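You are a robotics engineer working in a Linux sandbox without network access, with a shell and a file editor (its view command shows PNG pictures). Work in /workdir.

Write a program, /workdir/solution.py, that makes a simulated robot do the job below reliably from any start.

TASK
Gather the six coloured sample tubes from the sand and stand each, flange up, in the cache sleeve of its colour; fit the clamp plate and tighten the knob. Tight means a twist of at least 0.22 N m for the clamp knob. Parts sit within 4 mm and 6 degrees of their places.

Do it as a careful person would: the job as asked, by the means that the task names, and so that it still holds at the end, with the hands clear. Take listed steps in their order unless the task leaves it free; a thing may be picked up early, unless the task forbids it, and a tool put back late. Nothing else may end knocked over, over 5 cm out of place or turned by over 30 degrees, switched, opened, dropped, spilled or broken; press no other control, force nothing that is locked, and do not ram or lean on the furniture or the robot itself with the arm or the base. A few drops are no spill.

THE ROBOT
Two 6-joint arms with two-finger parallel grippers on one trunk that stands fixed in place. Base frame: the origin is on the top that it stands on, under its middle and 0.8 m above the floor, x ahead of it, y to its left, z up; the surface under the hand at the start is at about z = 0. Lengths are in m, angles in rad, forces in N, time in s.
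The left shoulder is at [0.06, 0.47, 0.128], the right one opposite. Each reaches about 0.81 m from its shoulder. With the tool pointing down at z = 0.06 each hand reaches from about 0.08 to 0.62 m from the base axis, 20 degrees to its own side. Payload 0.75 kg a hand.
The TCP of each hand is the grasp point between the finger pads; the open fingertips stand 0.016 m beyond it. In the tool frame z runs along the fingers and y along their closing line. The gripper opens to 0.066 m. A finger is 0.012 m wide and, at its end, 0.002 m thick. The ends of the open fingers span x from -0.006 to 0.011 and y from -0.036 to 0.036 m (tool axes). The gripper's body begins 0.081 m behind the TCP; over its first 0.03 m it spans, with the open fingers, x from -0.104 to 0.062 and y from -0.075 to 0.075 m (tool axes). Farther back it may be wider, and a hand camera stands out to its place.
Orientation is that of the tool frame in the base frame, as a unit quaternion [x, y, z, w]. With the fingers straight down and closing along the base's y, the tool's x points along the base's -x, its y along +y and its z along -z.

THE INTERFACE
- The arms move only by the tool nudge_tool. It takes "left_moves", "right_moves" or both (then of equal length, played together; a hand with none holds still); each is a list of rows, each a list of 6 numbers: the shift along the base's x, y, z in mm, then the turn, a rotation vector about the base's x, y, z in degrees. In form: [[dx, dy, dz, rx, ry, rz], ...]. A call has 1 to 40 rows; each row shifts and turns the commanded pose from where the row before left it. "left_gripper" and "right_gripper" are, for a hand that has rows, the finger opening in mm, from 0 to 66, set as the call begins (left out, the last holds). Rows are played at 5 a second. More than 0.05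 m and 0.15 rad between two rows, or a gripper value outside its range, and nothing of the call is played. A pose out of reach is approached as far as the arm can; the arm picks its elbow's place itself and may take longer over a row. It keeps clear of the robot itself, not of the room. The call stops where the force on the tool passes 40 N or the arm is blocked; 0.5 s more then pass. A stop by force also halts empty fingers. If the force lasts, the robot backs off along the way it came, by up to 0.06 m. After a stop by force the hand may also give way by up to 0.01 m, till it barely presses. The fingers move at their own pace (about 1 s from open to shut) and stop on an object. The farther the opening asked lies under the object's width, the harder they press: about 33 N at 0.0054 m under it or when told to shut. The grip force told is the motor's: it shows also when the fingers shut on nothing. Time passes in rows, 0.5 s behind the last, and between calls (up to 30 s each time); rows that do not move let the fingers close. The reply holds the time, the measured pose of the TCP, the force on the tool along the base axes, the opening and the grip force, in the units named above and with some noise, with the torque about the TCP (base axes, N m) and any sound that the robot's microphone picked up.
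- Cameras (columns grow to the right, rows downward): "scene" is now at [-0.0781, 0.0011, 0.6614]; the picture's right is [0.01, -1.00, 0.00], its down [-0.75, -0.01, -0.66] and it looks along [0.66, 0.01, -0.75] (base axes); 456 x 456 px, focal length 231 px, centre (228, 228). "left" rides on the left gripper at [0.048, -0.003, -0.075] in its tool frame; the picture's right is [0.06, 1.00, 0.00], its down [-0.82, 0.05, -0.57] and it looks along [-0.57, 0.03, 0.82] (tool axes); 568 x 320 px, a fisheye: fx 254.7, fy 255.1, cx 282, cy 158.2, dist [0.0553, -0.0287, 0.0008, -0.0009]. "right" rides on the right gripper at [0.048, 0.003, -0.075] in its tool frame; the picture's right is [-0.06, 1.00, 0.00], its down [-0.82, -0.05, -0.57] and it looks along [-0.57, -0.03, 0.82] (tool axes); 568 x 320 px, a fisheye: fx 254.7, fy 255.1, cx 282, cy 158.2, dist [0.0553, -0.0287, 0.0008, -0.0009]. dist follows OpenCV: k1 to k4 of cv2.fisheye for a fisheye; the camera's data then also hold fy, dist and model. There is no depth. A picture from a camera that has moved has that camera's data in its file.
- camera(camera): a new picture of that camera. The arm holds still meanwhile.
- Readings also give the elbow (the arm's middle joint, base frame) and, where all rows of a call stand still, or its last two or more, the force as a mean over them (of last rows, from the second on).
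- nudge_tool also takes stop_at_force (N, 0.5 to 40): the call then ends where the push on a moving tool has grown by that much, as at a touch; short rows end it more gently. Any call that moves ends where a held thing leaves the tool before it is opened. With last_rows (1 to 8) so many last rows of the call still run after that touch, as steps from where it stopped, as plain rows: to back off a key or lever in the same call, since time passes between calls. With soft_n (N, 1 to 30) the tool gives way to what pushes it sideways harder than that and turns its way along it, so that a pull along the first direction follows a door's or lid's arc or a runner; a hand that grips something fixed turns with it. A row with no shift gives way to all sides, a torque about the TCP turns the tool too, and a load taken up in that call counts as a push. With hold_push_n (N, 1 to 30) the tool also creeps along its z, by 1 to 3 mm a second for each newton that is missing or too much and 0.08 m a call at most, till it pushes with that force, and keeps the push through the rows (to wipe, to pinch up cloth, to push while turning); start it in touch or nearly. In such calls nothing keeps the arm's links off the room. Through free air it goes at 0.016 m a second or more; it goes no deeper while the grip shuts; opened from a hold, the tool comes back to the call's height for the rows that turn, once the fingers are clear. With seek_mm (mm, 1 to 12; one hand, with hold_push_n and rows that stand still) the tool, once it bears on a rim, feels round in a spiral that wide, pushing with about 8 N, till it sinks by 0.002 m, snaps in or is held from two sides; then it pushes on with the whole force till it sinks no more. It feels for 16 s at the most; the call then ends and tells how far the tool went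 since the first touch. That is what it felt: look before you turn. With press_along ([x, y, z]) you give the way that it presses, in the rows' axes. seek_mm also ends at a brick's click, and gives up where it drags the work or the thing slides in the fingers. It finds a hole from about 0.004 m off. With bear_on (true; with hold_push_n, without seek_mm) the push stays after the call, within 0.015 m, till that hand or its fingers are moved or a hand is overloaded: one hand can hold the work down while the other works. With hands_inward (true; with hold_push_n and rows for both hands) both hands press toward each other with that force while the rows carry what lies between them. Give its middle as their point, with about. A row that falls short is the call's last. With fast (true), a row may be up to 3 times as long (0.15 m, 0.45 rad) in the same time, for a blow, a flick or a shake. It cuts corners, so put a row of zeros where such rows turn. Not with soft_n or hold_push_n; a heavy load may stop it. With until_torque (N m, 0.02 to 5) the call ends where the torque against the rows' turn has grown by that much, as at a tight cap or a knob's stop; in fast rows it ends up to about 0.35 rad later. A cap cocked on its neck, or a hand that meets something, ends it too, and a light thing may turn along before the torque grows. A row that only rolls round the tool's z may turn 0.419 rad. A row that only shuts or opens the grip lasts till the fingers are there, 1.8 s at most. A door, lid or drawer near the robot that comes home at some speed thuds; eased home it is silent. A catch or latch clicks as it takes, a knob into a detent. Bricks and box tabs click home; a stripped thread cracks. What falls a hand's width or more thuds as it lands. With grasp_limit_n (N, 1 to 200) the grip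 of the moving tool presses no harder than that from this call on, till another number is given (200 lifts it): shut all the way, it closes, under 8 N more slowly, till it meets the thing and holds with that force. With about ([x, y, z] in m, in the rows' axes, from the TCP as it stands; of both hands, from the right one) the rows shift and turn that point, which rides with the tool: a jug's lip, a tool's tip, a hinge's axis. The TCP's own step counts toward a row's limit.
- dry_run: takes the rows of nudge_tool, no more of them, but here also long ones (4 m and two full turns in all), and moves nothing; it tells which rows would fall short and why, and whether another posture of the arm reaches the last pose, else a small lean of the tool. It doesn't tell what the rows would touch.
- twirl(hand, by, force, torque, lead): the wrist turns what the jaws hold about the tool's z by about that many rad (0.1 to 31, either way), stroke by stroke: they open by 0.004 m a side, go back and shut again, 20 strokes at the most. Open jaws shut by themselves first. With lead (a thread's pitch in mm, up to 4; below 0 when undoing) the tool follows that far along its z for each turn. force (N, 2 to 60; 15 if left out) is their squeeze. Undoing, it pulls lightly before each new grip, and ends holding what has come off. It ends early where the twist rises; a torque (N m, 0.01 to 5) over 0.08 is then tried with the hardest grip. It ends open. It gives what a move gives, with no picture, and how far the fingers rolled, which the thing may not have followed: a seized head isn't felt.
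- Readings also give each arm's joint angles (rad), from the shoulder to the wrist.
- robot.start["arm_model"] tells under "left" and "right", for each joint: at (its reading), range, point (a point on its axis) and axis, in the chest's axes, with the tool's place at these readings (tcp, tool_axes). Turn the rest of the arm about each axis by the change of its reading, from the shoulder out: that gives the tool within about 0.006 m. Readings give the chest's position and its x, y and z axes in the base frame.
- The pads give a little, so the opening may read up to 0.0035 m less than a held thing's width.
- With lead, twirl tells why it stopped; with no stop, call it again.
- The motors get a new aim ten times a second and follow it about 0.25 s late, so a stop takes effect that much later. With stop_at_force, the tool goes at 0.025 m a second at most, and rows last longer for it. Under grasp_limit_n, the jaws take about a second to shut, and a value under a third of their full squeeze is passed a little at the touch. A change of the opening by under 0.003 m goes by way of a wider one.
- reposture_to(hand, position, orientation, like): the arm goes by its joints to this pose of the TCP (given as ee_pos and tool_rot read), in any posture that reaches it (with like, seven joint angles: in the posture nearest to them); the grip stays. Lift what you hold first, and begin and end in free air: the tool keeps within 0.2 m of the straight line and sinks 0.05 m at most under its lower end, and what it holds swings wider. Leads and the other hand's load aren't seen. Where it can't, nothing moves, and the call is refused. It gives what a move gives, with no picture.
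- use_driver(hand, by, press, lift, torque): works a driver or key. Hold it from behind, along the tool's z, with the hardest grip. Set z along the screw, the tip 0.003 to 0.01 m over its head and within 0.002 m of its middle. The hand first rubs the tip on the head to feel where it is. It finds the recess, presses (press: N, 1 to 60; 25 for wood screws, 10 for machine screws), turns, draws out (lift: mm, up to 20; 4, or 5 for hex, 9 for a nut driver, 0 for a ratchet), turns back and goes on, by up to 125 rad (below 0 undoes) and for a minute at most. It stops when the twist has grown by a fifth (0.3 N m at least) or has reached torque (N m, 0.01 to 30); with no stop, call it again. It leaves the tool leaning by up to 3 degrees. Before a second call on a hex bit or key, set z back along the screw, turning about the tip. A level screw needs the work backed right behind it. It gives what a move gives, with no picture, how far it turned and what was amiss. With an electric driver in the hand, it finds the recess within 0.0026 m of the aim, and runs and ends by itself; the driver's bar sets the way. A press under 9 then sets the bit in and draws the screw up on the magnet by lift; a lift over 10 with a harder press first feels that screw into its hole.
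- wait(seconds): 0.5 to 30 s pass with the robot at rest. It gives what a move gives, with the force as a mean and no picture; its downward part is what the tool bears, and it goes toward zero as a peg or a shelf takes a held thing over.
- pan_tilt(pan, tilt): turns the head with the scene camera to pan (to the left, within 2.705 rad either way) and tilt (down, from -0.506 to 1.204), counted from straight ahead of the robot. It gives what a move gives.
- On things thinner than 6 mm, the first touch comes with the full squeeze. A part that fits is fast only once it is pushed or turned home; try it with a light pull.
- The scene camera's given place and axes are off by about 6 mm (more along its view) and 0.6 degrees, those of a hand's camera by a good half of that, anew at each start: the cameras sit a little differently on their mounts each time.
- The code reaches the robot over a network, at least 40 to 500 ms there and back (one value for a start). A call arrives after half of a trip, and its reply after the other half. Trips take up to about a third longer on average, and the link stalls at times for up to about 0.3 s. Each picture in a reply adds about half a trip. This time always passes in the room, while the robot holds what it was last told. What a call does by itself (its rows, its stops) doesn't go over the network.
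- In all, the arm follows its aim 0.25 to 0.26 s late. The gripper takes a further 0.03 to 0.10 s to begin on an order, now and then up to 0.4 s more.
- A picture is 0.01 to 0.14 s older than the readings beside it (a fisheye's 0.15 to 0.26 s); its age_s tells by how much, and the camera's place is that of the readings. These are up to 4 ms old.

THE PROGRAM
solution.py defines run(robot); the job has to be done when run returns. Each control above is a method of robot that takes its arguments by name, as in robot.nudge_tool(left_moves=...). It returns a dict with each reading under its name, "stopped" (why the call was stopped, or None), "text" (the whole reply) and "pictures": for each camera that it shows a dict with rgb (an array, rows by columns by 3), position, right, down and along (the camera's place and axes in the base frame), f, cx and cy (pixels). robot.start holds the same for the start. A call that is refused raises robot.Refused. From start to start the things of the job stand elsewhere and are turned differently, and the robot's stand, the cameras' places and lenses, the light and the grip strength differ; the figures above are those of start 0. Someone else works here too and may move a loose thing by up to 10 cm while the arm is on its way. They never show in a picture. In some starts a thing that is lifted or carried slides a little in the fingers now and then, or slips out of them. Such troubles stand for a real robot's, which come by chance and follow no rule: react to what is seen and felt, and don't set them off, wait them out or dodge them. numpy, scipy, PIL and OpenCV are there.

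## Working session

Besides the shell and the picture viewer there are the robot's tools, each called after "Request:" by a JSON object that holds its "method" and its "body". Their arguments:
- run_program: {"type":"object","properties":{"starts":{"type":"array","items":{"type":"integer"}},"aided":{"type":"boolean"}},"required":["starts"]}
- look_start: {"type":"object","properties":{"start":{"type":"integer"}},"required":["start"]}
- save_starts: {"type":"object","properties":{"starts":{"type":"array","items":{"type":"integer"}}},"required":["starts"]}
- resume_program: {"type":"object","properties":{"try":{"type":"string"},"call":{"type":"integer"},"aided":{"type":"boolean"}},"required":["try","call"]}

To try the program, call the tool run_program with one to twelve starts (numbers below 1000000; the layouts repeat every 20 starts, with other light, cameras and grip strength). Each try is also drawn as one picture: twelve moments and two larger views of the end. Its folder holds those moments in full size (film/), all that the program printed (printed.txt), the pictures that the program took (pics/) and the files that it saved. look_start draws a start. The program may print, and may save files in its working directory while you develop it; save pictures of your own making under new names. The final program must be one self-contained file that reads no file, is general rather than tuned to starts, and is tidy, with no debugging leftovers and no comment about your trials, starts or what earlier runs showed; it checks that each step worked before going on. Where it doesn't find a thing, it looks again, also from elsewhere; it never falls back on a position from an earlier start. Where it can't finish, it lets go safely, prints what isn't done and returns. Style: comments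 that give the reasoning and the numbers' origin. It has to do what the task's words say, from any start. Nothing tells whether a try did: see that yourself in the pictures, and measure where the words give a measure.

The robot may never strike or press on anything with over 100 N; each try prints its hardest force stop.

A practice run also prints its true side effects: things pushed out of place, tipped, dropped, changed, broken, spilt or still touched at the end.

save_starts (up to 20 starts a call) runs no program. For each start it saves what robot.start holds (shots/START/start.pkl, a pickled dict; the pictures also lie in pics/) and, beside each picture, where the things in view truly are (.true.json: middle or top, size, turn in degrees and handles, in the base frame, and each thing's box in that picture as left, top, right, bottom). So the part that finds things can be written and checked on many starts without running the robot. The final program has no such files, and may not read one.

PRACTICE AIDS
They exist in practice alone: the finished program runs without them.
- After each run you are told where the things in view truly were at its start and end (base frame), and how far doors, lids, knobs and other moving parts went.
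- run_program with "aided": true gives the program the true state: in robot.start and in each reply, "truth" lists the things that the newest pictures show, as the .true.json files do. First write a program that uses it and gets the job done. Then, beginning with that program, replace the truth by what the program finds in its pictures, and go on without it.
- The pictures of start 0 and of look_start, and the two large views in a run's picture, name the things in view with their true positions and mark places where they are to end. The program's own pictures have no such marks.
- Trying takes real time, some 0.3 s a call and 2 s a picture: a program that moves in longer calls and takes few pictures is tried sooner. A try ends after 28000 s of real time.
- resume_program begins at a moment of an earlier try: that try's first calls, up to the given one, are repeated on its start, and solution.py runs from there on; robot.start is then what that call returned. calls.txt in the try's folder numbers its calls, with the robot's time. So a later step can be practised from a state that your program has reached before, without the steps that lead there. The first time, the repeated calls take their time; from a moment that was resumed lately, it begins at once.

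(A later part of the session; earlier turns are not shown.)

```bash
cd /workdir; ls -la . src dev runs; wc -l src/*.py dev/*.py; cat src/a_geometry.py
```

```text
.:
total 44
drwxr-xr-x  9 agent agent 4096 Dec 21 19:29 .
drwxr-xr-x 22 root  root  4096 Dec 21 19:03 ..
drwxr-xr-x  2 agent agent 4096 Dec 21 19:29 dev
drwxr-xr-x  2 agent agent 4096 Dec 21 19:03 pics
drwxr-xr-x  7 agent agent 4096 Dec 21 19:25 runs
drwxr-xr-x 22 agent agent 4096 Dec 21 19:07 shots
-rw-r--r--  1 agent agent 6381 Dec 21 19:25 solution.py
drwxr-xr-x  2 agent agent 4096 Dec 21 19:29 src
drwxr-xr-x  3 agent agent 4096 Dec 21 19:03 start0
drwxr-xr-x  2 agent agent 4096 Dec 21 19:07 v

dev:
total 88
drwxr-xr-x 2 agent agent 4096 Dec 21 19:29 .
drwxr-xr-x 9 agent agent 4096 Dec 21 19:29 ..
-rw-r--r-- 1 agent agent 4526 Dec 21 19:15 c1.pkl
-rw-r--r-- 1 agent agent 4496 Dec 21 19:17 c2.pkl
-rw-r--r-- 1 agent agent 1031 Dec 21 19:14 cal.py
-rw-r--r-- 1 agent agent 1088 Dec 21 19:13 col.py
-rw-r--r-- 1 agent agent 9310 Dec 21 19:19 d1.pkl
-rw-r--r-- 1 agent agent 1023 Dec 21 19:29 dbg.py
-rw-r--r-- 1 agent agent 1143 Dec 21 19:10 e1.py
-rw-r--r-- 1 agent agent  822 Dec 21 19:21 e2.py
-rw-r--r-- 1 agent agent  458 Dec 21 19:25 e3.py
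-rw-r--r-- 1 agent agent 3067 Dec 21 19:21 exp_base.py
-rw-r--r-- 1 agent agent 1586 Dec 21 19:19 geo.py
-rw-r--r-- 1 agent agent 2856 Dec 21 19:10 kin.py
-rw-r--r-- 1 agent agent  751 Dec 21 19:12 mont.py
-rw-r--r-- 1 agent agent 1596 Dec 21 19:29 t.py
-rw-r--r-- 1 agent agent 6838 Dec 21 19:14 vis.py

runs:
total 28
drwxr-xr-x 7 agent agent 4096 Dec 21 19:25 .
drwxr-xr-x 9 agent agent 4096 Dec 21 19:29 ..
drwxr-xr-x 3 agent agent 4096 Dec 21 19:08 002_start1
drwxr-xr-x 4 agent agent 4096 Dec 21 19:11 003_start6
drwxr-xr-x 4 agent agent 4096 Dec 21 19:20 004_start6
drwxr-xr-x 4 agent agent 4096 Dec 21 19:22 005_start6
drwxr-xr-x 4 agent agent 4096 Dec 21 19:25 006_start6

src:
total 40
drwxr-xr-x 2 agent agent  4096 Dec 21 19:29 .
drwxr-xr-x 9 agent agent  4096 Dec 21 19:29 ..
-rw-r--r-- 1 agent agent  7121 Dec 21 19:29 a_geometry.py
-rw-r--r-- 1 agent agent  6062 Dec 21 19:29 b_things.py
-rw-r--r-- 1 agent agent 15967 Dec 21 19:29 c_vision.py
  201 src/a_geometry.py
   99 src/b_things.py
  314 src/c_vision.py
   18 dev/cal.py
   22 dev/col.py
   17 dev/dbg.py
   23 dev/e1.py
   17 dev/e2.py
   11 dev/e3.py
   50 dev/exp_base.py
   16 dev/geo.py
   61 dev/kin.py
   12 dev/mont.py
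   20 dev/t.py
  124 dev/vis.py
 1005 total
import itertools
import math

import cv2
import numpy as np
from scipy.spatial import ConvexHull
from scipy.spatial.transform import Rotation

MM = 0.001
DEG = math.pi / 180
UP = np.array([0.0, 0.0, 1.0])


class Trouble(Exception):
    """A step did not work; the caller may look again and retry."""


# ---------------------------------------------------------------- poses (4 x 4 matrices)

def unit(v):
    return np.asarray(v, float) / (np.linalg.norm(v) + 1e-12)


def turn(v):
    """Rotation matrix of a rotation vector."""
    x, y, z = v
    a = math.sqrt(x * x + y * y + z * z) + 1e-12
    k = np.array([[0, -z, y], [z, 0, -x], [-y, x, 0]]) / a
    return np.eye(3) + math.sin(a) * k + (1 - math.cos(a)) * k @ k


def rotvec(rot):
    return Rotation.from_matrix(rot).as_rotvec()


def pose(rot=np.eye(3), at=(0, 0, 0)):
    T = np.eye(4)
    T[:3, :3], T[:3, 3] = rot, at
    return T


def inverse(T):
    return pose(T[:3, :3].T, -T[:3, 3] @ T[:3, :3])


def apply(T, points):
    return np.asarray(points) @ T[:3, :3].T + T[:3, 3]


def shift(x=0.0, y=0.0, z=0.0):
    return pose(at=(x, y, z))


def spin(angle):
    return pose(turn((0, 0, angle)))


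def small(d):
    """The pose made of a shift d[:3] and a rotation vector d[3:6]."""
    return pose(turn(d[3:6]), d[:3])


def frame(z, x, at=(0, 0, 0)):
    """The pose with this z axis and its x axis as near to x as can be."""
    z = unit(z)
    x = unit(x - z * np.dot(x, z))
    return pose(np.c_[x, np.cross(z, x), z], at)


def heading(azimuth, pitch=0.0):
    """Unit vector along an azimuth, dipping under the horizon by pitch."""
    return np.array([math.cos(azimuth) * math.cos(pitch), math.sin(azimuth) * math.cos(pitch), -math.sin(pitch)])


def aimed(azimuth, pitch, at=(0, 0, 0)):
    """Tool pose along heading(azimuth, pitch), jaws closing level, hand camera underneath."""
    return frame(heading(azimuth, pitch), heading(azimuth, pitch + 90 * DEG), at)


def between(A, B, part):
    return pose(turn(part * rotvec(B[:3, :3] @ A[:3, :3].T)) @ A[:3, :3], A[:3, 3] + part * (B[:3, 3] - A[:3, 3]))


def lean(T):
    """Angle between a pose's z axis and the vertical."""
    return math.acos(np.clip(T[2, 2], -1, 1))


def ramp(x, zero, one):
    return np.clip((x - zero) / (one - zero), 0, 1)


# ---------------------------------------------------------------- the arms

# Links and ranges of robot.start["arm_model"], turned back to zero angles. The ranges are cut by
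# 0.1 to 0.2 rad for the joints' zero errors, and the wrist keeps 0.3 rad from its straight,
# singular posture, through which nudge_tool does not follow.
SIDE = {"left": 1, "right": -1}
UPPER_ARM, FOREARM, HAND = np.array([0.0595, 0.0, 0.3]), 0.3, 0.1998
LOW = np.array([0.0, -1.7, 0.50, -2.8, 0.30, -2.75])
HIGH = np.array([1.9, 1.12, 2.9, 2.8, 2.10, 2.75])


def shoulder(hand):
    return np.array([0.06, 0.47 * SIDE[hand], 0.128])


def forward(hand, q):
    """Tool pose, elbow and wrist centre at the joint angles q."""
    s = SIDE[hand]
    base = turn((0, 0, -s * q[0]))
    elbow = shoulder(hand) + base @ turn((0, q[1], 0)) @ UPPER_ARM
    rot = base @ turn((0, q[1] + q[2], 0))
    wrist = elbow + FOREARM * rot[:, 2]
    rot = rot @ turn((0, 0, -s * q[3])) @ turn((0, q[4], 0)) @ turn((0, 0, -s * q[5]))
    return pose(rot, wrist + HAND * rot[:, 2]), elbow, wrist


def tool_at(hand, q):
    return forward(hand, q)[0]


def solve(hand, T, slack=0.0):
    """Joint angles for a tool pose (elbow up, wrist bent down), or None if out of range."""
    s = SIDE[hand]
    w = T[:3, 3] - HAND * T[:3, 2] - shoulder(hand)
    upper, kink = np.linalg.norm(UPPER_ARM), math.atan2(UPPER_ARM[0], UPPER_ARM[2])
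    c = (w @ w - upper ** 2 - FOREARM ** 2) / (2 * upper * FOREARM)
    if abs(c) > 1:
        return None
    bend, azimuth = math.acos(c), math.atan2(w[1], w[0])
    q2 = (math.atan2(math.hypot(w[0], w[1]), w[2]) - kink
          - math.atan2(FOREARM * math.sin(bend), upper + FOREARM * c))
    m = (turn((0, 0, azimuth)) @ turn((0, q2 + bend + kink, 0))).T @ T[:3, :3]
    q = np.array([-s * azimuth, q2, bend + kink, -s * math.atan2(m[1, 2], m[0, 2]),
                  math.acos(np.clip(m[2, 2], -1, 1)), -s * math.atan2(m[2, 1], -m[2, 0])])
    return q if np.all((q >= LOW - slack) & (q <= HIGH + slack)) else None


def leeway(q):
    """How far the nearest joint is from the end of its working range."""
    return min((q - LOW).min(), (HIGH - q).min())


class Hull:
    """Convex piece of the gripper, from boxes (x0, x1, y0, y1, z) in mm that it is stretched over."""

    def __init__(self, *sections):
        self.corners = MM * np.array([(x, y, s[4]) for s in sections for x in s[:2] for y in s[2:4]], float)
        self.planes = np.unique(ConvexHull(self.corners).equations.round(6), axis=0)

    def distance(self, points):
        return (points @ self.planes[:, :3].T + self.planes[:, 3]).max(1)

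    def cuts(self, origin, points):
        """Which of the lines from origin to the points pass through the piece."""
        start = self.planes[:, :3] @ origin + self.planes[:, 3]
        rate = (points - origin) @ self.planes[:, :3].T + 1e-12
        t = -start / rate
        return np.where(rate < 0, t, 0).max(1, initial=0) < np.where(rate > 0, t, 1).min(1, initial=1)


# The gripper in tool axes: the task's figures, completed from side views by the other hand's camera.
FINGERS = {s: Hull((-6, 11, 0, 3 * s, 16), (-27, 33, 0, 28 * s, -47), (-21, 21, 0, 30 * s, -73)) for s in (1, -1)}
HOUSING = [Hull((-23, 23, -76, 76, -73), (-23, 23, -76, 76, -101)),
           Hull((20, 64, -10, 10, -73), (20, 64, -10, 10, -97)),
           Hull((-115, -35, -28, 28, -96), (-115, -35, -28, 28, -140)),
           Hull((-38, 38, -38, 38, -101), (-38, 38, -38, 38, -225))]


def gripper(T, opening):
    """The gripper's pieces with their poses."""
    return [(FINGERS[s], T @ shift(y=s * opening / 2)) for s in (1, -1)] + [(h, T) for h in HOUSING]


def beads(a, b, radius):
    """Balls (x, y, z, radius) that fill a rod from a to b."""
    n = 2 + int(np.linalg.norm(np.subtract(b, a)) / (0.9 * radius))
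    return np.c_[np.linspace(a, b, n), np.full(n, radius)]


def moved(T, balls):
    return np.c_[apply(T, balls[:, :3]), balls[:, 3]]


def gap(balls, others):
    if not len(balls) or not len(others):
        return 1.0
    square = (balls[:, :3] ** 2).sum(1)[:, None] + (others[:, :3] ** 2).sum(1) - 2 * balls[:, :3] @ others[:, :3].T
    return (np.sqrt(np.maximum(square, 0)) - balls[:, 3:] - others[:, 3]).min()


def arm_balls(hand, q, opening):
    """A whole arm as an obstacle for the other one."""
    T, elbow, wrist = forward(hand, q)
    y = opening / 2
    rods = [((0, s * y, 0.01), (0, s * (y + 0.014), -0.04), 0.018) for s in (1, -1)]
    rods += [((0, -y - 0.014, -0.055), (0, y + 0.014, -0.055), 0.033), ((0, -0.06, -0.087), (0, 0.06, -0.087), 0.03),
             ((0.05, 0, -0.085), (-0.09, 0, -0.12), 0.034), ((0, 0, -0.1), (0, 0, -0.2), 0.05)]
    return np.vstack([moved(T, np.vstack([beads(*r) for r in rods])),
                      beads(wrist, elbow, 0.045), beads(elbow, shoulder(hand), 0.05)])
```

```bash
cd /workdir; cat src/b_things.py; cat src/c_vision.py
```

```text
# ---------------------------------------------------------------- the things, as stacks of cones

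COLOURS = ["green", "blue", "purple", "red", "orange", "yellow"]  # the sleeves' order round the post
PAINTS = COLOURS + ["grey", "dark", "hole"]


class Shape:
    """Cut cones along z: (x, y, z0, z1, r0, r1) in mm, paint, and the weight of their edges in a fit."""

    def __init__(self, parts):
        self.size = MM * np.array([p[:6] for p in parts], float)
        self.paint = np.array([PAINTS.index(p[6]) for p in parts])
        self.weight = np.array([p[7] for p in parts], float)

    def points(self, part, along, angle):
        x, y, z0, z1, r0, r1 = self.size[part].T
        r = r0 + along * (r1 - r0)
        return np.c_[x + r * np.cos(angle), y + r * np.sin(angle), z0 + along * (z1 - z0)]

    def cast(self, eye, rays):
        """Distance to the first part that each ray meets (9 m for none), and that part."""
        x, y, z0, z1, r0, r1 = self.size.T
        slope = (r1 - r0) / (z1 - z0)
        ox, oy, r = eye[0] - x, eye[1] - y, r0 + slope * (eye[2] - z0)
        dx, dy, dz = rays[:, :1], rays[:, 1:2], rays[:, 2:] + 1e-12
        a, b = dx * dx + dy * dy - (slope * dz) ** 2 + 1e-12, dx * ox + dy * oy - r * slope * dz
        root = b * b - a * (ox * ox + oy * oy - r * r)
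        t = (-b - np.sqrt(np.maximum(root, 0))) / a
        z = eye[2] + t * dz
        t = np.where((root > 0) & (t > 0) & (z >= z0) & (z <= z1), t, 9.0)
        for level, radius in ((z0, r0), (z1, r1)):
            u = (level - eye[2]) / dz
            t = np.where((u > 0) & (u < t) & ((ox + u * dx) ** 2 + (oy + u * dy) ** 2 <= radius ** 2), u, t)
        return t.min(1), t.argmin(1)

    def outline(self, eye, density):
        """Samples (part, along, angle, is a flank) on rims and flanks, density of them per radian of view."""
        rows = [np.zeros((0, 4))]
        for k in np.flatnonzero(self.weight):
            x, y, z0, z1, r0, r1 = self.size[k]
            view = eye - (x, y, (z0 + z1) / 2)
            per_m, aside = density / np.linalg.norm(view), math.hypot(view[0], view[1]) + 1e-9
            for end, r in ((0, r0), (1, r1))[int(z1 - z0 < 0.3 * MM):]:
                n = int(np.clip(2 * math.pi * r * per_m, 10, 160))
                rows.append(np.c_[np.full(n, k), np.full(n, end), np.arange(n) * 2 * math.pi / n, np.zeros(n)])
            c = (r0 + (r1 - r0) * (eye[2] - z0) / (z1 - z0)) / aside
            n = int((z1 - z0) * per_m * aside / np.linalg.norm(view))
            for s in (1, -1) if abs(c) < 1 and n else ():
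                angle = math.atan2(view[1], view[0]) + s * math.acos(c)
                rows.append(np.c_[np.full(n, k), (np.arange(n) + 0.5) / n, np.full(n, angle), np.ones(n)])
        part, along, angle, flank = np.vstack(rows).T
        return part.astype(int), along, angle, flank


# Sizes were measured by fitting these shapes to hand camera pictures, with the plate's 150 mm as the scale.
# The cache's origin is on the sand under the post, its x axis points to the green sleeve.
RING, FLOOR, MOUTH, SHOULDER, STUD_TOP = 60 * MM, 30 * MM, 147.8 * MM, 221 * MM, 267 * MM
SLEEVES = {c: RING * heading(i * 60 * DEG) for i, c in enumerate(COLOURS)}
CACHE = Shape([part for c, (x, y, _) in ((c, at / MM) for c, at in SLEEVES.items())
               for part in ((x, y, 128.4, 147.8, 17.2, 17.2, c, 1), (x, y, 34.9, 128.4, 14.4, 14.4, "grey", 0.5),
                            (x, y, 30, 34.9, 18.8, 18.8, c, 0.5))]
              + [(0, 0, 30, 221, 6, 6, "grey", 0.5), (0, 0, 221, 267, 3.6, 3.6, "grey", 0.5)])
# A tube's origin is its tip, and z points to the flange.
TUBE_LENGTH = 195 * MM
TUBES = {c: Shape([(0, 0, 0, 4, 8, 11, "grey", 0.5), (0, 0, 4, 18, 11, 11, "grey", 0.7),
                   (0, 0, 18, 24, 9.5, 9.5, "dark", 0.7), (0, 0, 24, 116, 10, 10, c, 1),
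                   (0, 0, 116, 130, 9.5, 9.5, "dark", 0.7), (0, 0, 130, 143, 13.5, 13.5, c, 1),
                   (0, 0, 143, 148, 9.5, 9.5, "dark", 0), (0, 0, 148, 151, 13, 13, "grey", 0),
                   (0, 0, 151, 168, 13.5, 13.5, c, 1), (0, 0, 168, 183, 13, 13, "grey", 0.5),
                   (0, 0, 183, 195, 13, 20.5, "grey", 0.3)]) for c in COLOURS}
# The origins of plate and knob are the middles of their undersides.
PLATE_HEIGHT, KNOB_HEIGHT = 20 * MM, 24 * MM
PLATE = Shape([(0, 0, 0, 3.7, 75, 75, "yellow", 1), (0, 0, 3.7, 20, 15, 15, "yellow", 1),
               (0, 0, 20, 20.1, 4.5, 4.5, "hole", 1)])
KNOB = Shape([(0, 0, 0, 24, 19.5, 19.5, "dark", 1), (0, 0, 24, 24.1, 4, 4, "hole", 1)])
SHAPES = {**TUBES, "plate": PLATE, "knob": KNOB}


def disc_balls(x, y, z, radius, ball):
    rings = np.arange(radius - ball, -ball / 2, -1.6 * ball)
    return np.array([(x + r * math.cos(a), y + r * math.sin(a), z, ball) for r in rings
                     for a in np.linspace(0, 2 * math.pi, 1 + int(5 * abs(r) / ball), endpoint=False)])


# The same things as balls, for keeping clear of them. The cache's foot spans three circles.
FOOT = [(0, 0, 0.085), (0, 0.1675, 0.030), (-0.082, 0.087, 0.022)]
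FOOT_BALLS = np.vstack([disc_balls(*(a + k * np.subtract(b, a))[:2], 0.015, a[2] + k * (b[2] - a[2]), 0.015)
                        for a, b, k in ((FOOT[0], FOOT[1], 0), (FOOT[0], FOOT[1], 0.6), (FOOT[0], FOOT[1], 1),
                                        (FOOT[2], FOOT[0], 0), (FOOT[2], FOOT[0], 0.3), (FOOT[2], FOOT[1], 0.4))])
SLEEVE_BALLS = {c: np.vstack([beads(at + FLOOR * UP, at + (MOUTH - 0.015) * UP, 0.017),
                              disc_balls(at[0], at[1], MOUTH - 0.005, 0.018, 0.005)]) for c, at in SLEEVES.items()}
POST_BALLS = beads(FLOOR * UP, (STUD_TOP - 0.005) * UP, 0.0065)
TUBE_BALLS = np.vstack([beads(0.011 * UP, 0.125 * UP, 0.011), beads(0.135 * UP, 0.18 * UP, 0.014),
                        disc_balls(0, 0, 0.190, 0.021, 0.005)])
BALLS = {**{c: TUBE_BALLS for c in COLOURS},
         "plate": np.vstack([disc_balls(0, 0, -0.002, 0.076, 0.006), disc_balls(0, 0, 0.012, 0.016, 0.008)]),
         "knob": np.vstack([disc_balls(0, 0, z, 0.021, 0.007) for z in (0.007, 0.017)])}


# ---------------------------------------------------------------- pictures

# Per paint: hue, the hue errors that count fully and not at all, the saturations that count not at all
# and fully. The sand shares the hue of orange, so that one needs the most saturation.
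HUES = {"red": (356, 9, 15, 0.35, 0.55), "orange": (28, 10, 15, 0.50, 0.65), "yellow": (52, 10, 16, 0.30, 0.50),
        "green": (130, 30, 45, 0.20, 0.40), "blue": (220, 14, 22, 0.35, 0.55), "purple": (275, 24, 34, 0.25, 0.45)}


def likeness(rgb):
    """For each of PAINTS, how much each colour looks like it (0 to 1)."""
    hsv = cv2.cvtColor(np.ascontiguousarray(rgb, np.float32).reshape(-1, 1, 3), cv2.COLOR_RGB2HSV)
    h, s, v = np.moveaxis(hsv.reshape(rgb.shape), -1, 0)

    def off(hue):
        return np.abs((h - hue + 180) % 360 - 180)

    maps = [ramp(off(hue), none, full) * ramp(s, s0, s1) * ramp(v, 0.10, 0.22)
            for hue, full, none, s0, s1 in (HUES[c] for c in COLOURS)]
    grey = np.where(off(30) < 45, ramp(s, 0.32, 0.14), ramp(s, 0.5, 0.3)) * ramp(v, 0.15, 0.3)
    return np.stack(maps + [grey, ramp(v, 0.62, 0.35) * ramp(s * v, 0.22, 0.12), ramp(v, 0.7, 0.4)]).astype(np.float32)


def sample(image, uv):
    flat = np.asarray(uv, np.float32).reshape(-1, uv.shape[-2], 2)
    values = cv2.remap(image, flat, None, cv2.INTER_LINEAR, borderMode=cv2.BORDER_REPLICATE)
    return values.reshape(uv.shape[:-1] + image.shape[2:])


class Lens:
    """Pinhole or fisheye projection between camera axes and pixels."""

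    def __init__(self, data):
        self.focal = np.array([data["f"], data.get("fy", data["f"])])
        self.centre = np.array([data["cx"], data["cy"]])
        self.bend = np.r_[np.asarray(data["dist"])[::-1], 1.0] if "dist" in data else None
        self.size = np.array(data["rgb"].shape[1::-1])

    def pixels(self, points):
        if self.bend is None:
            return self.centre + self.focal * points[..., :2] / np.maximum(points[..., 2:], 1e-3)
        r = np.linalg.norm(points[..., :2], axis=-1, keepdims=True) + 1e-12
        angle = np.arctan2(r, points[..., 2:])
        return self.centre + self.focal * points[..., :2] / r * angle * np.polyval(self.bend, angle ** 2)

    def rays(self, uv):
        xy = (uv - self.centre) / self.focal
        r = np.linalg.norm(xy, axis=-1, keepdims=True) + 1e-12
        angle = np.arctan(r)
        if self.bend is not None:
            for _ in range(6):
                angle = r / np.polyval(self.bend, angle ** 2)
        return np.concatenate([np.sin(angle) * xy / r, np.cos(angle)], -1)

    def shows(self, points, border=3):
        """Which points fall into the picture; a fisheye's corners are black from 60 degrees off its axis."""
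        uv = self.pixels(points)
        ahead = points[..., 2] > 0.5 * np.linalg.norm(points, axis=-1)
        return ahead & np.all((uv > border) & (uv < self.size - 1 - border), -1)


def told_pose(data):
    return pose(np.c_[data["right"], data["down"], data["along"]], data["position"])


def hidden(pieces, eye, points):
    """Which points the gripper pieces hide from the eye."""
    mask = np.zeros(len(points), bool)
    for hull, T in pieces:
        back = inverse(T)
        mask |= hull.cuts(apply(back, eye), apply(back, points))
    return mask


def first_hit(bodies, eye, rays):
    """Distance, paint and body (-1 for none) that each ray meets first among the (shape, pose) bodies."""
    far, paint, body = np.full(len(rays), 9.0), np.full(len(rays), -1), np.full(len(rays), -1)
    for i, (shape, T) in enumerate(bodies):
        t, part = shape.cast(apply(inverse(T), eye), rays @ T[:3, :3])
        nearer = t < far
        far[nearer], paint[nearer], body[nearer] = t[nearer], shape.paint[part[nearer]], i
    return far, paint, body


class Picture:
    """A picture with the best guess of its camera's pose and the gripper pieces that may be in the way."""

    def __init__(self, data, camera, pieces):
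        self.lens, self.camera, self.pieces = Lens(data), camera, pieces
        self.rgb = data["rgb"].astype(np.float32) / 255
        self.like = likeness(self.rgb)

    def look_from(self, camera):
        """Correct the camera's pose; the grippers keep their places in the picture."""
        change = camera @ inverse(self.camera)
        self.camera, self.pieces = camera, [(hull, change @ T) for hull, T in self.pieces]

    def pixels(self, points):
        return self.lens.pixels(apply(inverse(self.camera), points))

    def rays(self, uv):
        return self.lens.rays(uv) @ self.camera[:3, :3].T

    def sees(self, points, bodies=(), depth=3 * MM):
        """Which points are in the picture and at most depth behind the surface of a body."""
        eye = self.camera[:3, 3]
        ok = self.lens.shows(apply(inverse(self.camera), points))
        ok[ok] = ~hidden(self.pieces, eye, points[ok])
        far = np.linalg.norm(points[ok] - eye, axis=1)
        ok[ok] = first_hit(bodies, eye, (points[ok] - eye) / far[:, None])[0] > far - depth
        return ok


class Edges:
    """Points on one body's outline where the paint changes, each with the three likeliest edges near it."""

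    def __init__(self, picture, bodies, index, reach):
        shape, T = bodies[index]
        eye = picture.camera[:3, 3]
        part, along, angle, flank = shape.outline(apply(inverse(T), eye), picture.lens.focal[0] / 2.5)
        local = shape.points(part, along, angle)
        keep = picture.sees(apply(T, local), bodies)
        part, along, angle, flank, local = (a[keep] for a in (part, along, angle, flank, local))
        uv = picture.pixels(apply(T, local))
        tangent = picture.pixels(apply(T, shape.points(part, along + flank * 1e-3, angle + (1 - flank) * 1e-3))) - uv
        tangent /= np.linalg.norm(tangent, axis=1, keepdims=True) + 1e-12
        normal = np.c_[tangent[:, 1], -tangent[:, 0]]
        # An edge is of use only with one paint for 1.5 px on either side of it.
        a2, a, b, b2 = (first_hit(bodies, eye, picture.rays(uv + e * normal))[1] for e in (-1.5, -0.3, 0.3, 1.5))
        own = shape.paint[part]
        normal[b == own] *= -1
        keep = (a != b) & (a == a2) & (b == b2) & ((a == own) | (b == own))
        beyond = np.where(b == own, a, b)[keep]
        self.local, self.uv, self.normal = local[keep], uv[keep], normal[keep]
        self.weight, self.paint, self.free = shape.weight[part[keep]], own[keep], beyond < 0
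        self.offset = self.score = np.zeros((0, 3))
        if keep.any():
            self.search(picture, tangent[keep], beyond, reach)

    def search(self, picture, tangent, beyond, reach):
        """Score each peak of contrast along the normals by the paints 2 px before and behind it."""
        s = np.arange(-reach - 2, reach + 2.01, 0.5)
        line = self.uv[:, None] + s[:, None] * self.normal[:, None]
        profile = sum(sample(picture.rgb, line + e * tangent[:, None]) for e in (-1, 0, 1)) / 3
        like, rows = likeness(profile), np.arange(len(line))
        inner, outer = like[self.paint, rows], np.where(self.free[:, None], 1, like[beyond, rows])
        g = np.linalg.norm(profile[:, 2:] - profile[:, :-2], axis=2)
        g = (g[:, :-2] + 2 * g[:, 1:-1] + g[:, 2:]) / 4
        g0, g1, g2 = g[:, 1:-3], g[:, 2:-2], g[:, 3:-1]
        # A colour has to end at its edge; grey may go on as bright sand, and a hole lies in a dark knob.
        ends = np.array([1.0] * len(COLOURS) + [0.8, 0.8, 0.0])[self.paint, None]
        score = (((g1 > g0) & (g1 >= g2)) * g1 / (g1 + 0.05) * (0.05 + inner[:, :-8])
                 * (1.05 - ends * inner[:, 8:]) * (0.3 + 0.7 * outer[:, 8:]))
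        offset = s[4:-4] + np.clip(0.25 * (g0 - g2) / np.minimum(g0 - 2 * g1 + g2, -1e-6), -0.5, 0.5)
        best = np.argsort(-score, 1)[:, :3]
        self.offset, self.score = np.take_along_axis(offset, best, 1), np.take_along_axis(score, best, 1)

    def match(self, at, blur):
        """The offset that each point is drawn to from at, and how firmly."""
        p = self.score * np.exp(-0.5 * ((self.offset - at[:, None]) / blur) ** 2)
        total = p.sum(1)
        return (p * self.offset).sum(1) / (total + 1e-12), self.weight * total / (total + 0.1)


class Fit:
    """Least squares fit of outlines to a picture's edges.

    place(x) gives the camera's pose and the (shape, pose) bodies for the unknowns x, which are drawn to zero
    with the standard deviations spread. The first count bodies are fitted, the rest only hide things.
    Each body has one more unknown, the width by which blur and glare swell its outline.
    """

    def __init__(self, picture, place, spread, count=1, reaches=(10, 6, 3, 3)):
        n = len(spread)
        prior = np.diag(np.r_[spread, [0.5] * count] ** -2.0)
        x = np.zeros(n + count)
        for reach in reaches:
            camera, bodies = place(x[:n])
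            picture.look_from(camera)
            edges = [Edges(picture, bodies, i, reach) for i in range(count)]
            slopes = [np.zeros((len(e.uv), n + count)) for e in edges]
            for k in range(n):
                camera, bodies = place(x[:n] + 1e-5 * np.eye(n)[k])
                for e, J, (_, T) in zip(edges, slopes, bodies):
                    uv = picture.lens.pixels(apply(inverse(camera) @ T, e.local))
                    J[:, k] = ((uv - e.uv) * e.normal).sum(1) / 1e-5
            for i, (e, J) in enumerate(zip(edges, slopes)):
                J[:, n + i] = e.free
            start = np.r_[x[:n], np.zeros(count)]
            for blur in np.geomspace(reach / 2, max(0.7, reach / 6), 8):
                info, pull = np.zeros_like(prior), np.zeros(n + count)
                for e, J in zip(edges, slopes):
                    target, weight = e.match(J @ (x - start), blur)
                    # Neighbouring points err alike, so five of them count as one.
                    weighted = J.T * weight / (5 * blur ** 2)
                    info += weighted @ J
                    pull += weighted @ (target + J @ start)
                x = np.linalg.solve(info + prior, pull)
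        self.x = x[:n]
        self.camera, self.bodies = place(self.x)
        picture.look_from(self.camera)
        self.covariance = np.linalg.inv(info + prior)[:n, :n]
        # Per body: how many outline points found their edge, and which share of those in view that is.
        self.found = [e.match(J @ (x - start), 0.8)[1].sum() for e, J in zip(edges, slopes)]
        self.share = [found / (e.weight.sum() + 5) for found, e in zip(self.found, edges)]


def paint_samples(shape, step=4 * MM):
    """Points on a tube's axis with the paint that covers them."""
    z = np.arange(step / 2, shape.size[:, 3].max(), step)
    return np.outer(z, UP), shape.paint[np.searchsorted(shape.size[:, 3], z)]


def swing_onto(picture, bodies, span=60):
    """Turn the camera by up to span pixels, so that the bodies' colours fall on the picture's."""
    v, u = np.mgrid[0:picture.lens.size[1]:2, 0:picture.lens.size[0]:2]
    uv = np.stack([u, v], -1).reshape(-1, 2).astype(float)
    paint = first_hit(bodies, picture.camera[:3, 3], picture.rays(uv))[1].reshape(u.shape)
    pad, total = span // 2, np.zeros((span + 1, span + 1))
    for i in range(len(COLOURS)):
        mask = (paint == i).astype(np.float32)
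        image = np.pad(picture.like[i, ::2, ::2], pad)
        template = 1.5 * mask - 0.5 * cv2.dilate(mask, np.ones((5, 5)))
        total += cv2.matchTemplate(image, template, cv2.TM_CCORR) / (mask.sum() + 30)
    coloured = ((paint >= 0) & (paint < len(COLOURS))).ravel()
    if coloured.any():
        middle = uv[coloured].mean(0)
        seen = middle + 2 * (np.array(np.unravel_index(total.argmax(), total.shape))[::-1] - pad)
        picture.look_from(picture.camera @ pose(turn(np.cross(*picture.lens.rays(np.array([seen, middle]))))))


class Plan:
    """The picture redrawn as seen from above, for things at height z within the arms' working area."""

    CELL = 2.5 * MM

    def __init__(self, picture, z, bodies=()):
        x, y = np.meshgrid(np.arange(0.08, 0.8, self.CELL), np.arange(-0.58, 0.58, self.CELL), indexing="ij")
        self.points = np.stack([x, y, np.full_like(x, z)], -1)
        self.uv = picture.pixels(self.points)
        coarse = self.points[::2, ::2]
        seen = picture.sees(coarse.reshape(-1, 3), bodies).reshape(coarse.shape[:2])
        self.seen = np.kron(seen, np.ones((2, 2)))[:x.shape[0], :x.shape[1]].astype(np.float32)
        self.picture = picture

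    def paint(self, name):
        return sample(self.picture.like[PAINTS.index(name)], self.uv) * self.seen

    def best(self, score):
        return self.points[np.unravel_index(score.argmax(), score.shape)], score.max()

    @classmethod
    def stencil(cls, radius):
        n = int(radius / cls.CELL)
        return np.mgrid[-n:n + 1, -n:n + 1] * cls.CELL


def spot_cache(picture):
    """Rough pose of the cache, where the six collars' colours form their ring, and the match (0 to 1)."""
    plan = Plan(picture, MOUTH - 8 * MM)
    x, y = Plan.stencil(0.035)
    inner, outer = np.hypot(x, y) < 0.017, (np.hypot(x, y) > 0.026) & (np.hypot(x, y) < 0.035)
    blob = (inner / inner.sum() - outer / outer.sum()).astype(np.float32)
    maps = {c: np.clip(cv2.filter2D(plan.paint(c), -1, blob), 0, 0.6) for c in COLOURS}
    options = []
    for yaw in np.arange(0, 360, 4) * DEG:
        cells = {c: np.round(apply(spin(yaw), at)[:2] / Plan.CELL).astype(int) for c, at in SLEEVES.items()}
        at, score = plan.best(sum(np.roll(maps[c], -cells[c], (0, 1)) for c in COLOURS) / 3.6)
        options.append((score, shift(at[0], at[1]) @ spin(yaw)))
    return max(options, key=lambda o: o[0])[::-1]


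def lying(x, y, yaw):
    """A tube with its middle at x, y: it rests on its 11 mm tip and 20.5 mm flange, so it rises by 3 degrees."""
    return frame(heading(yaw, -3 * DEG), -UP, (x, y, 16 * MM)) @ shift(z=-TUBE_LENGTH / 2)


def spot_tube(plan, colour):
    """Rough pose of a lying tube, by the outline of its coloured stretches, and the match (0 to 1)."""
    x, y = Plan.stencil(0.105)
    shape, image, options = TUBES[colour], plan.paint(colour), []
    for yaw in np.arange(0, 360, 4) * DEG:
        along = x * math.cos(yaw) + y * math.sin(yaw) + TUBE_LENGTH / 2
        aside = np.abs(y * math.cos(yaw) - x * math.sin(yaw))
        mask = sum((along > z0) & (along < z1) & (aside < r)
                   for (_, _, z0, z1, r, _), paint in zip(shape.size, shape.paint) if PAINTS[paint] == colour)
        around = (along > 0) & (along < TUBE_LENGTH) & (aside < 0.024) & (mask == 0)
        at, score = plan.best(cv2.filter2D(image, -1, (mask / mask.sum() - around / around.sum()).astype(np.float32)))
        options.append((score, lying(at[0], at[1], yaw)))
    return max(options, key=lambda o: o[0])[::-1]


def spot_disc(plan, paint, radius):
    """Rough pose of a round thing of one paint in the plan's plane, and the match (0 to 1)."""
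    r = np.hypot(*Plan.stencil(radius + 0.015))
    inner, outer = r < radius, (r > radius + 0.005) & (r < radius + 0.015)
    at, score = plan.best(cv2.filter2D(plan.paint(paint), -1, (inner / inner.sum() - outer / outer.sum()).astype(np.float32)))
    return shift(*at), score


def fit_thing(picture, shape, guess, spread, others=(), reaches=(10, 6, 3, 3)):
    """Pose of one thing with the camera's pose taken as known. spread: shifts in m along the base's axes,
    then turns about them round the thing's middle."""
    middle = shift(*apply(guess, shape.size[:, 3].max() / 2 * UP))
    camera = picture.camera
    return Fit(picture, lambda x: (camera, [(shape, middle @ small(x) @ inverse(middle) @ guess), *others]),
               spread, 1, reaches)


def fit_camera(picture, bodies, spread, reaches=(10, 6, 3, 3)):
    """Pose of the camera from the first body, whose pose is taken as known."""
    camera = picture.camera
    return Fit(picture, lambda x: (camera @ small(x), bodies), np.repeat(spread, 3), 1, reaches)
```

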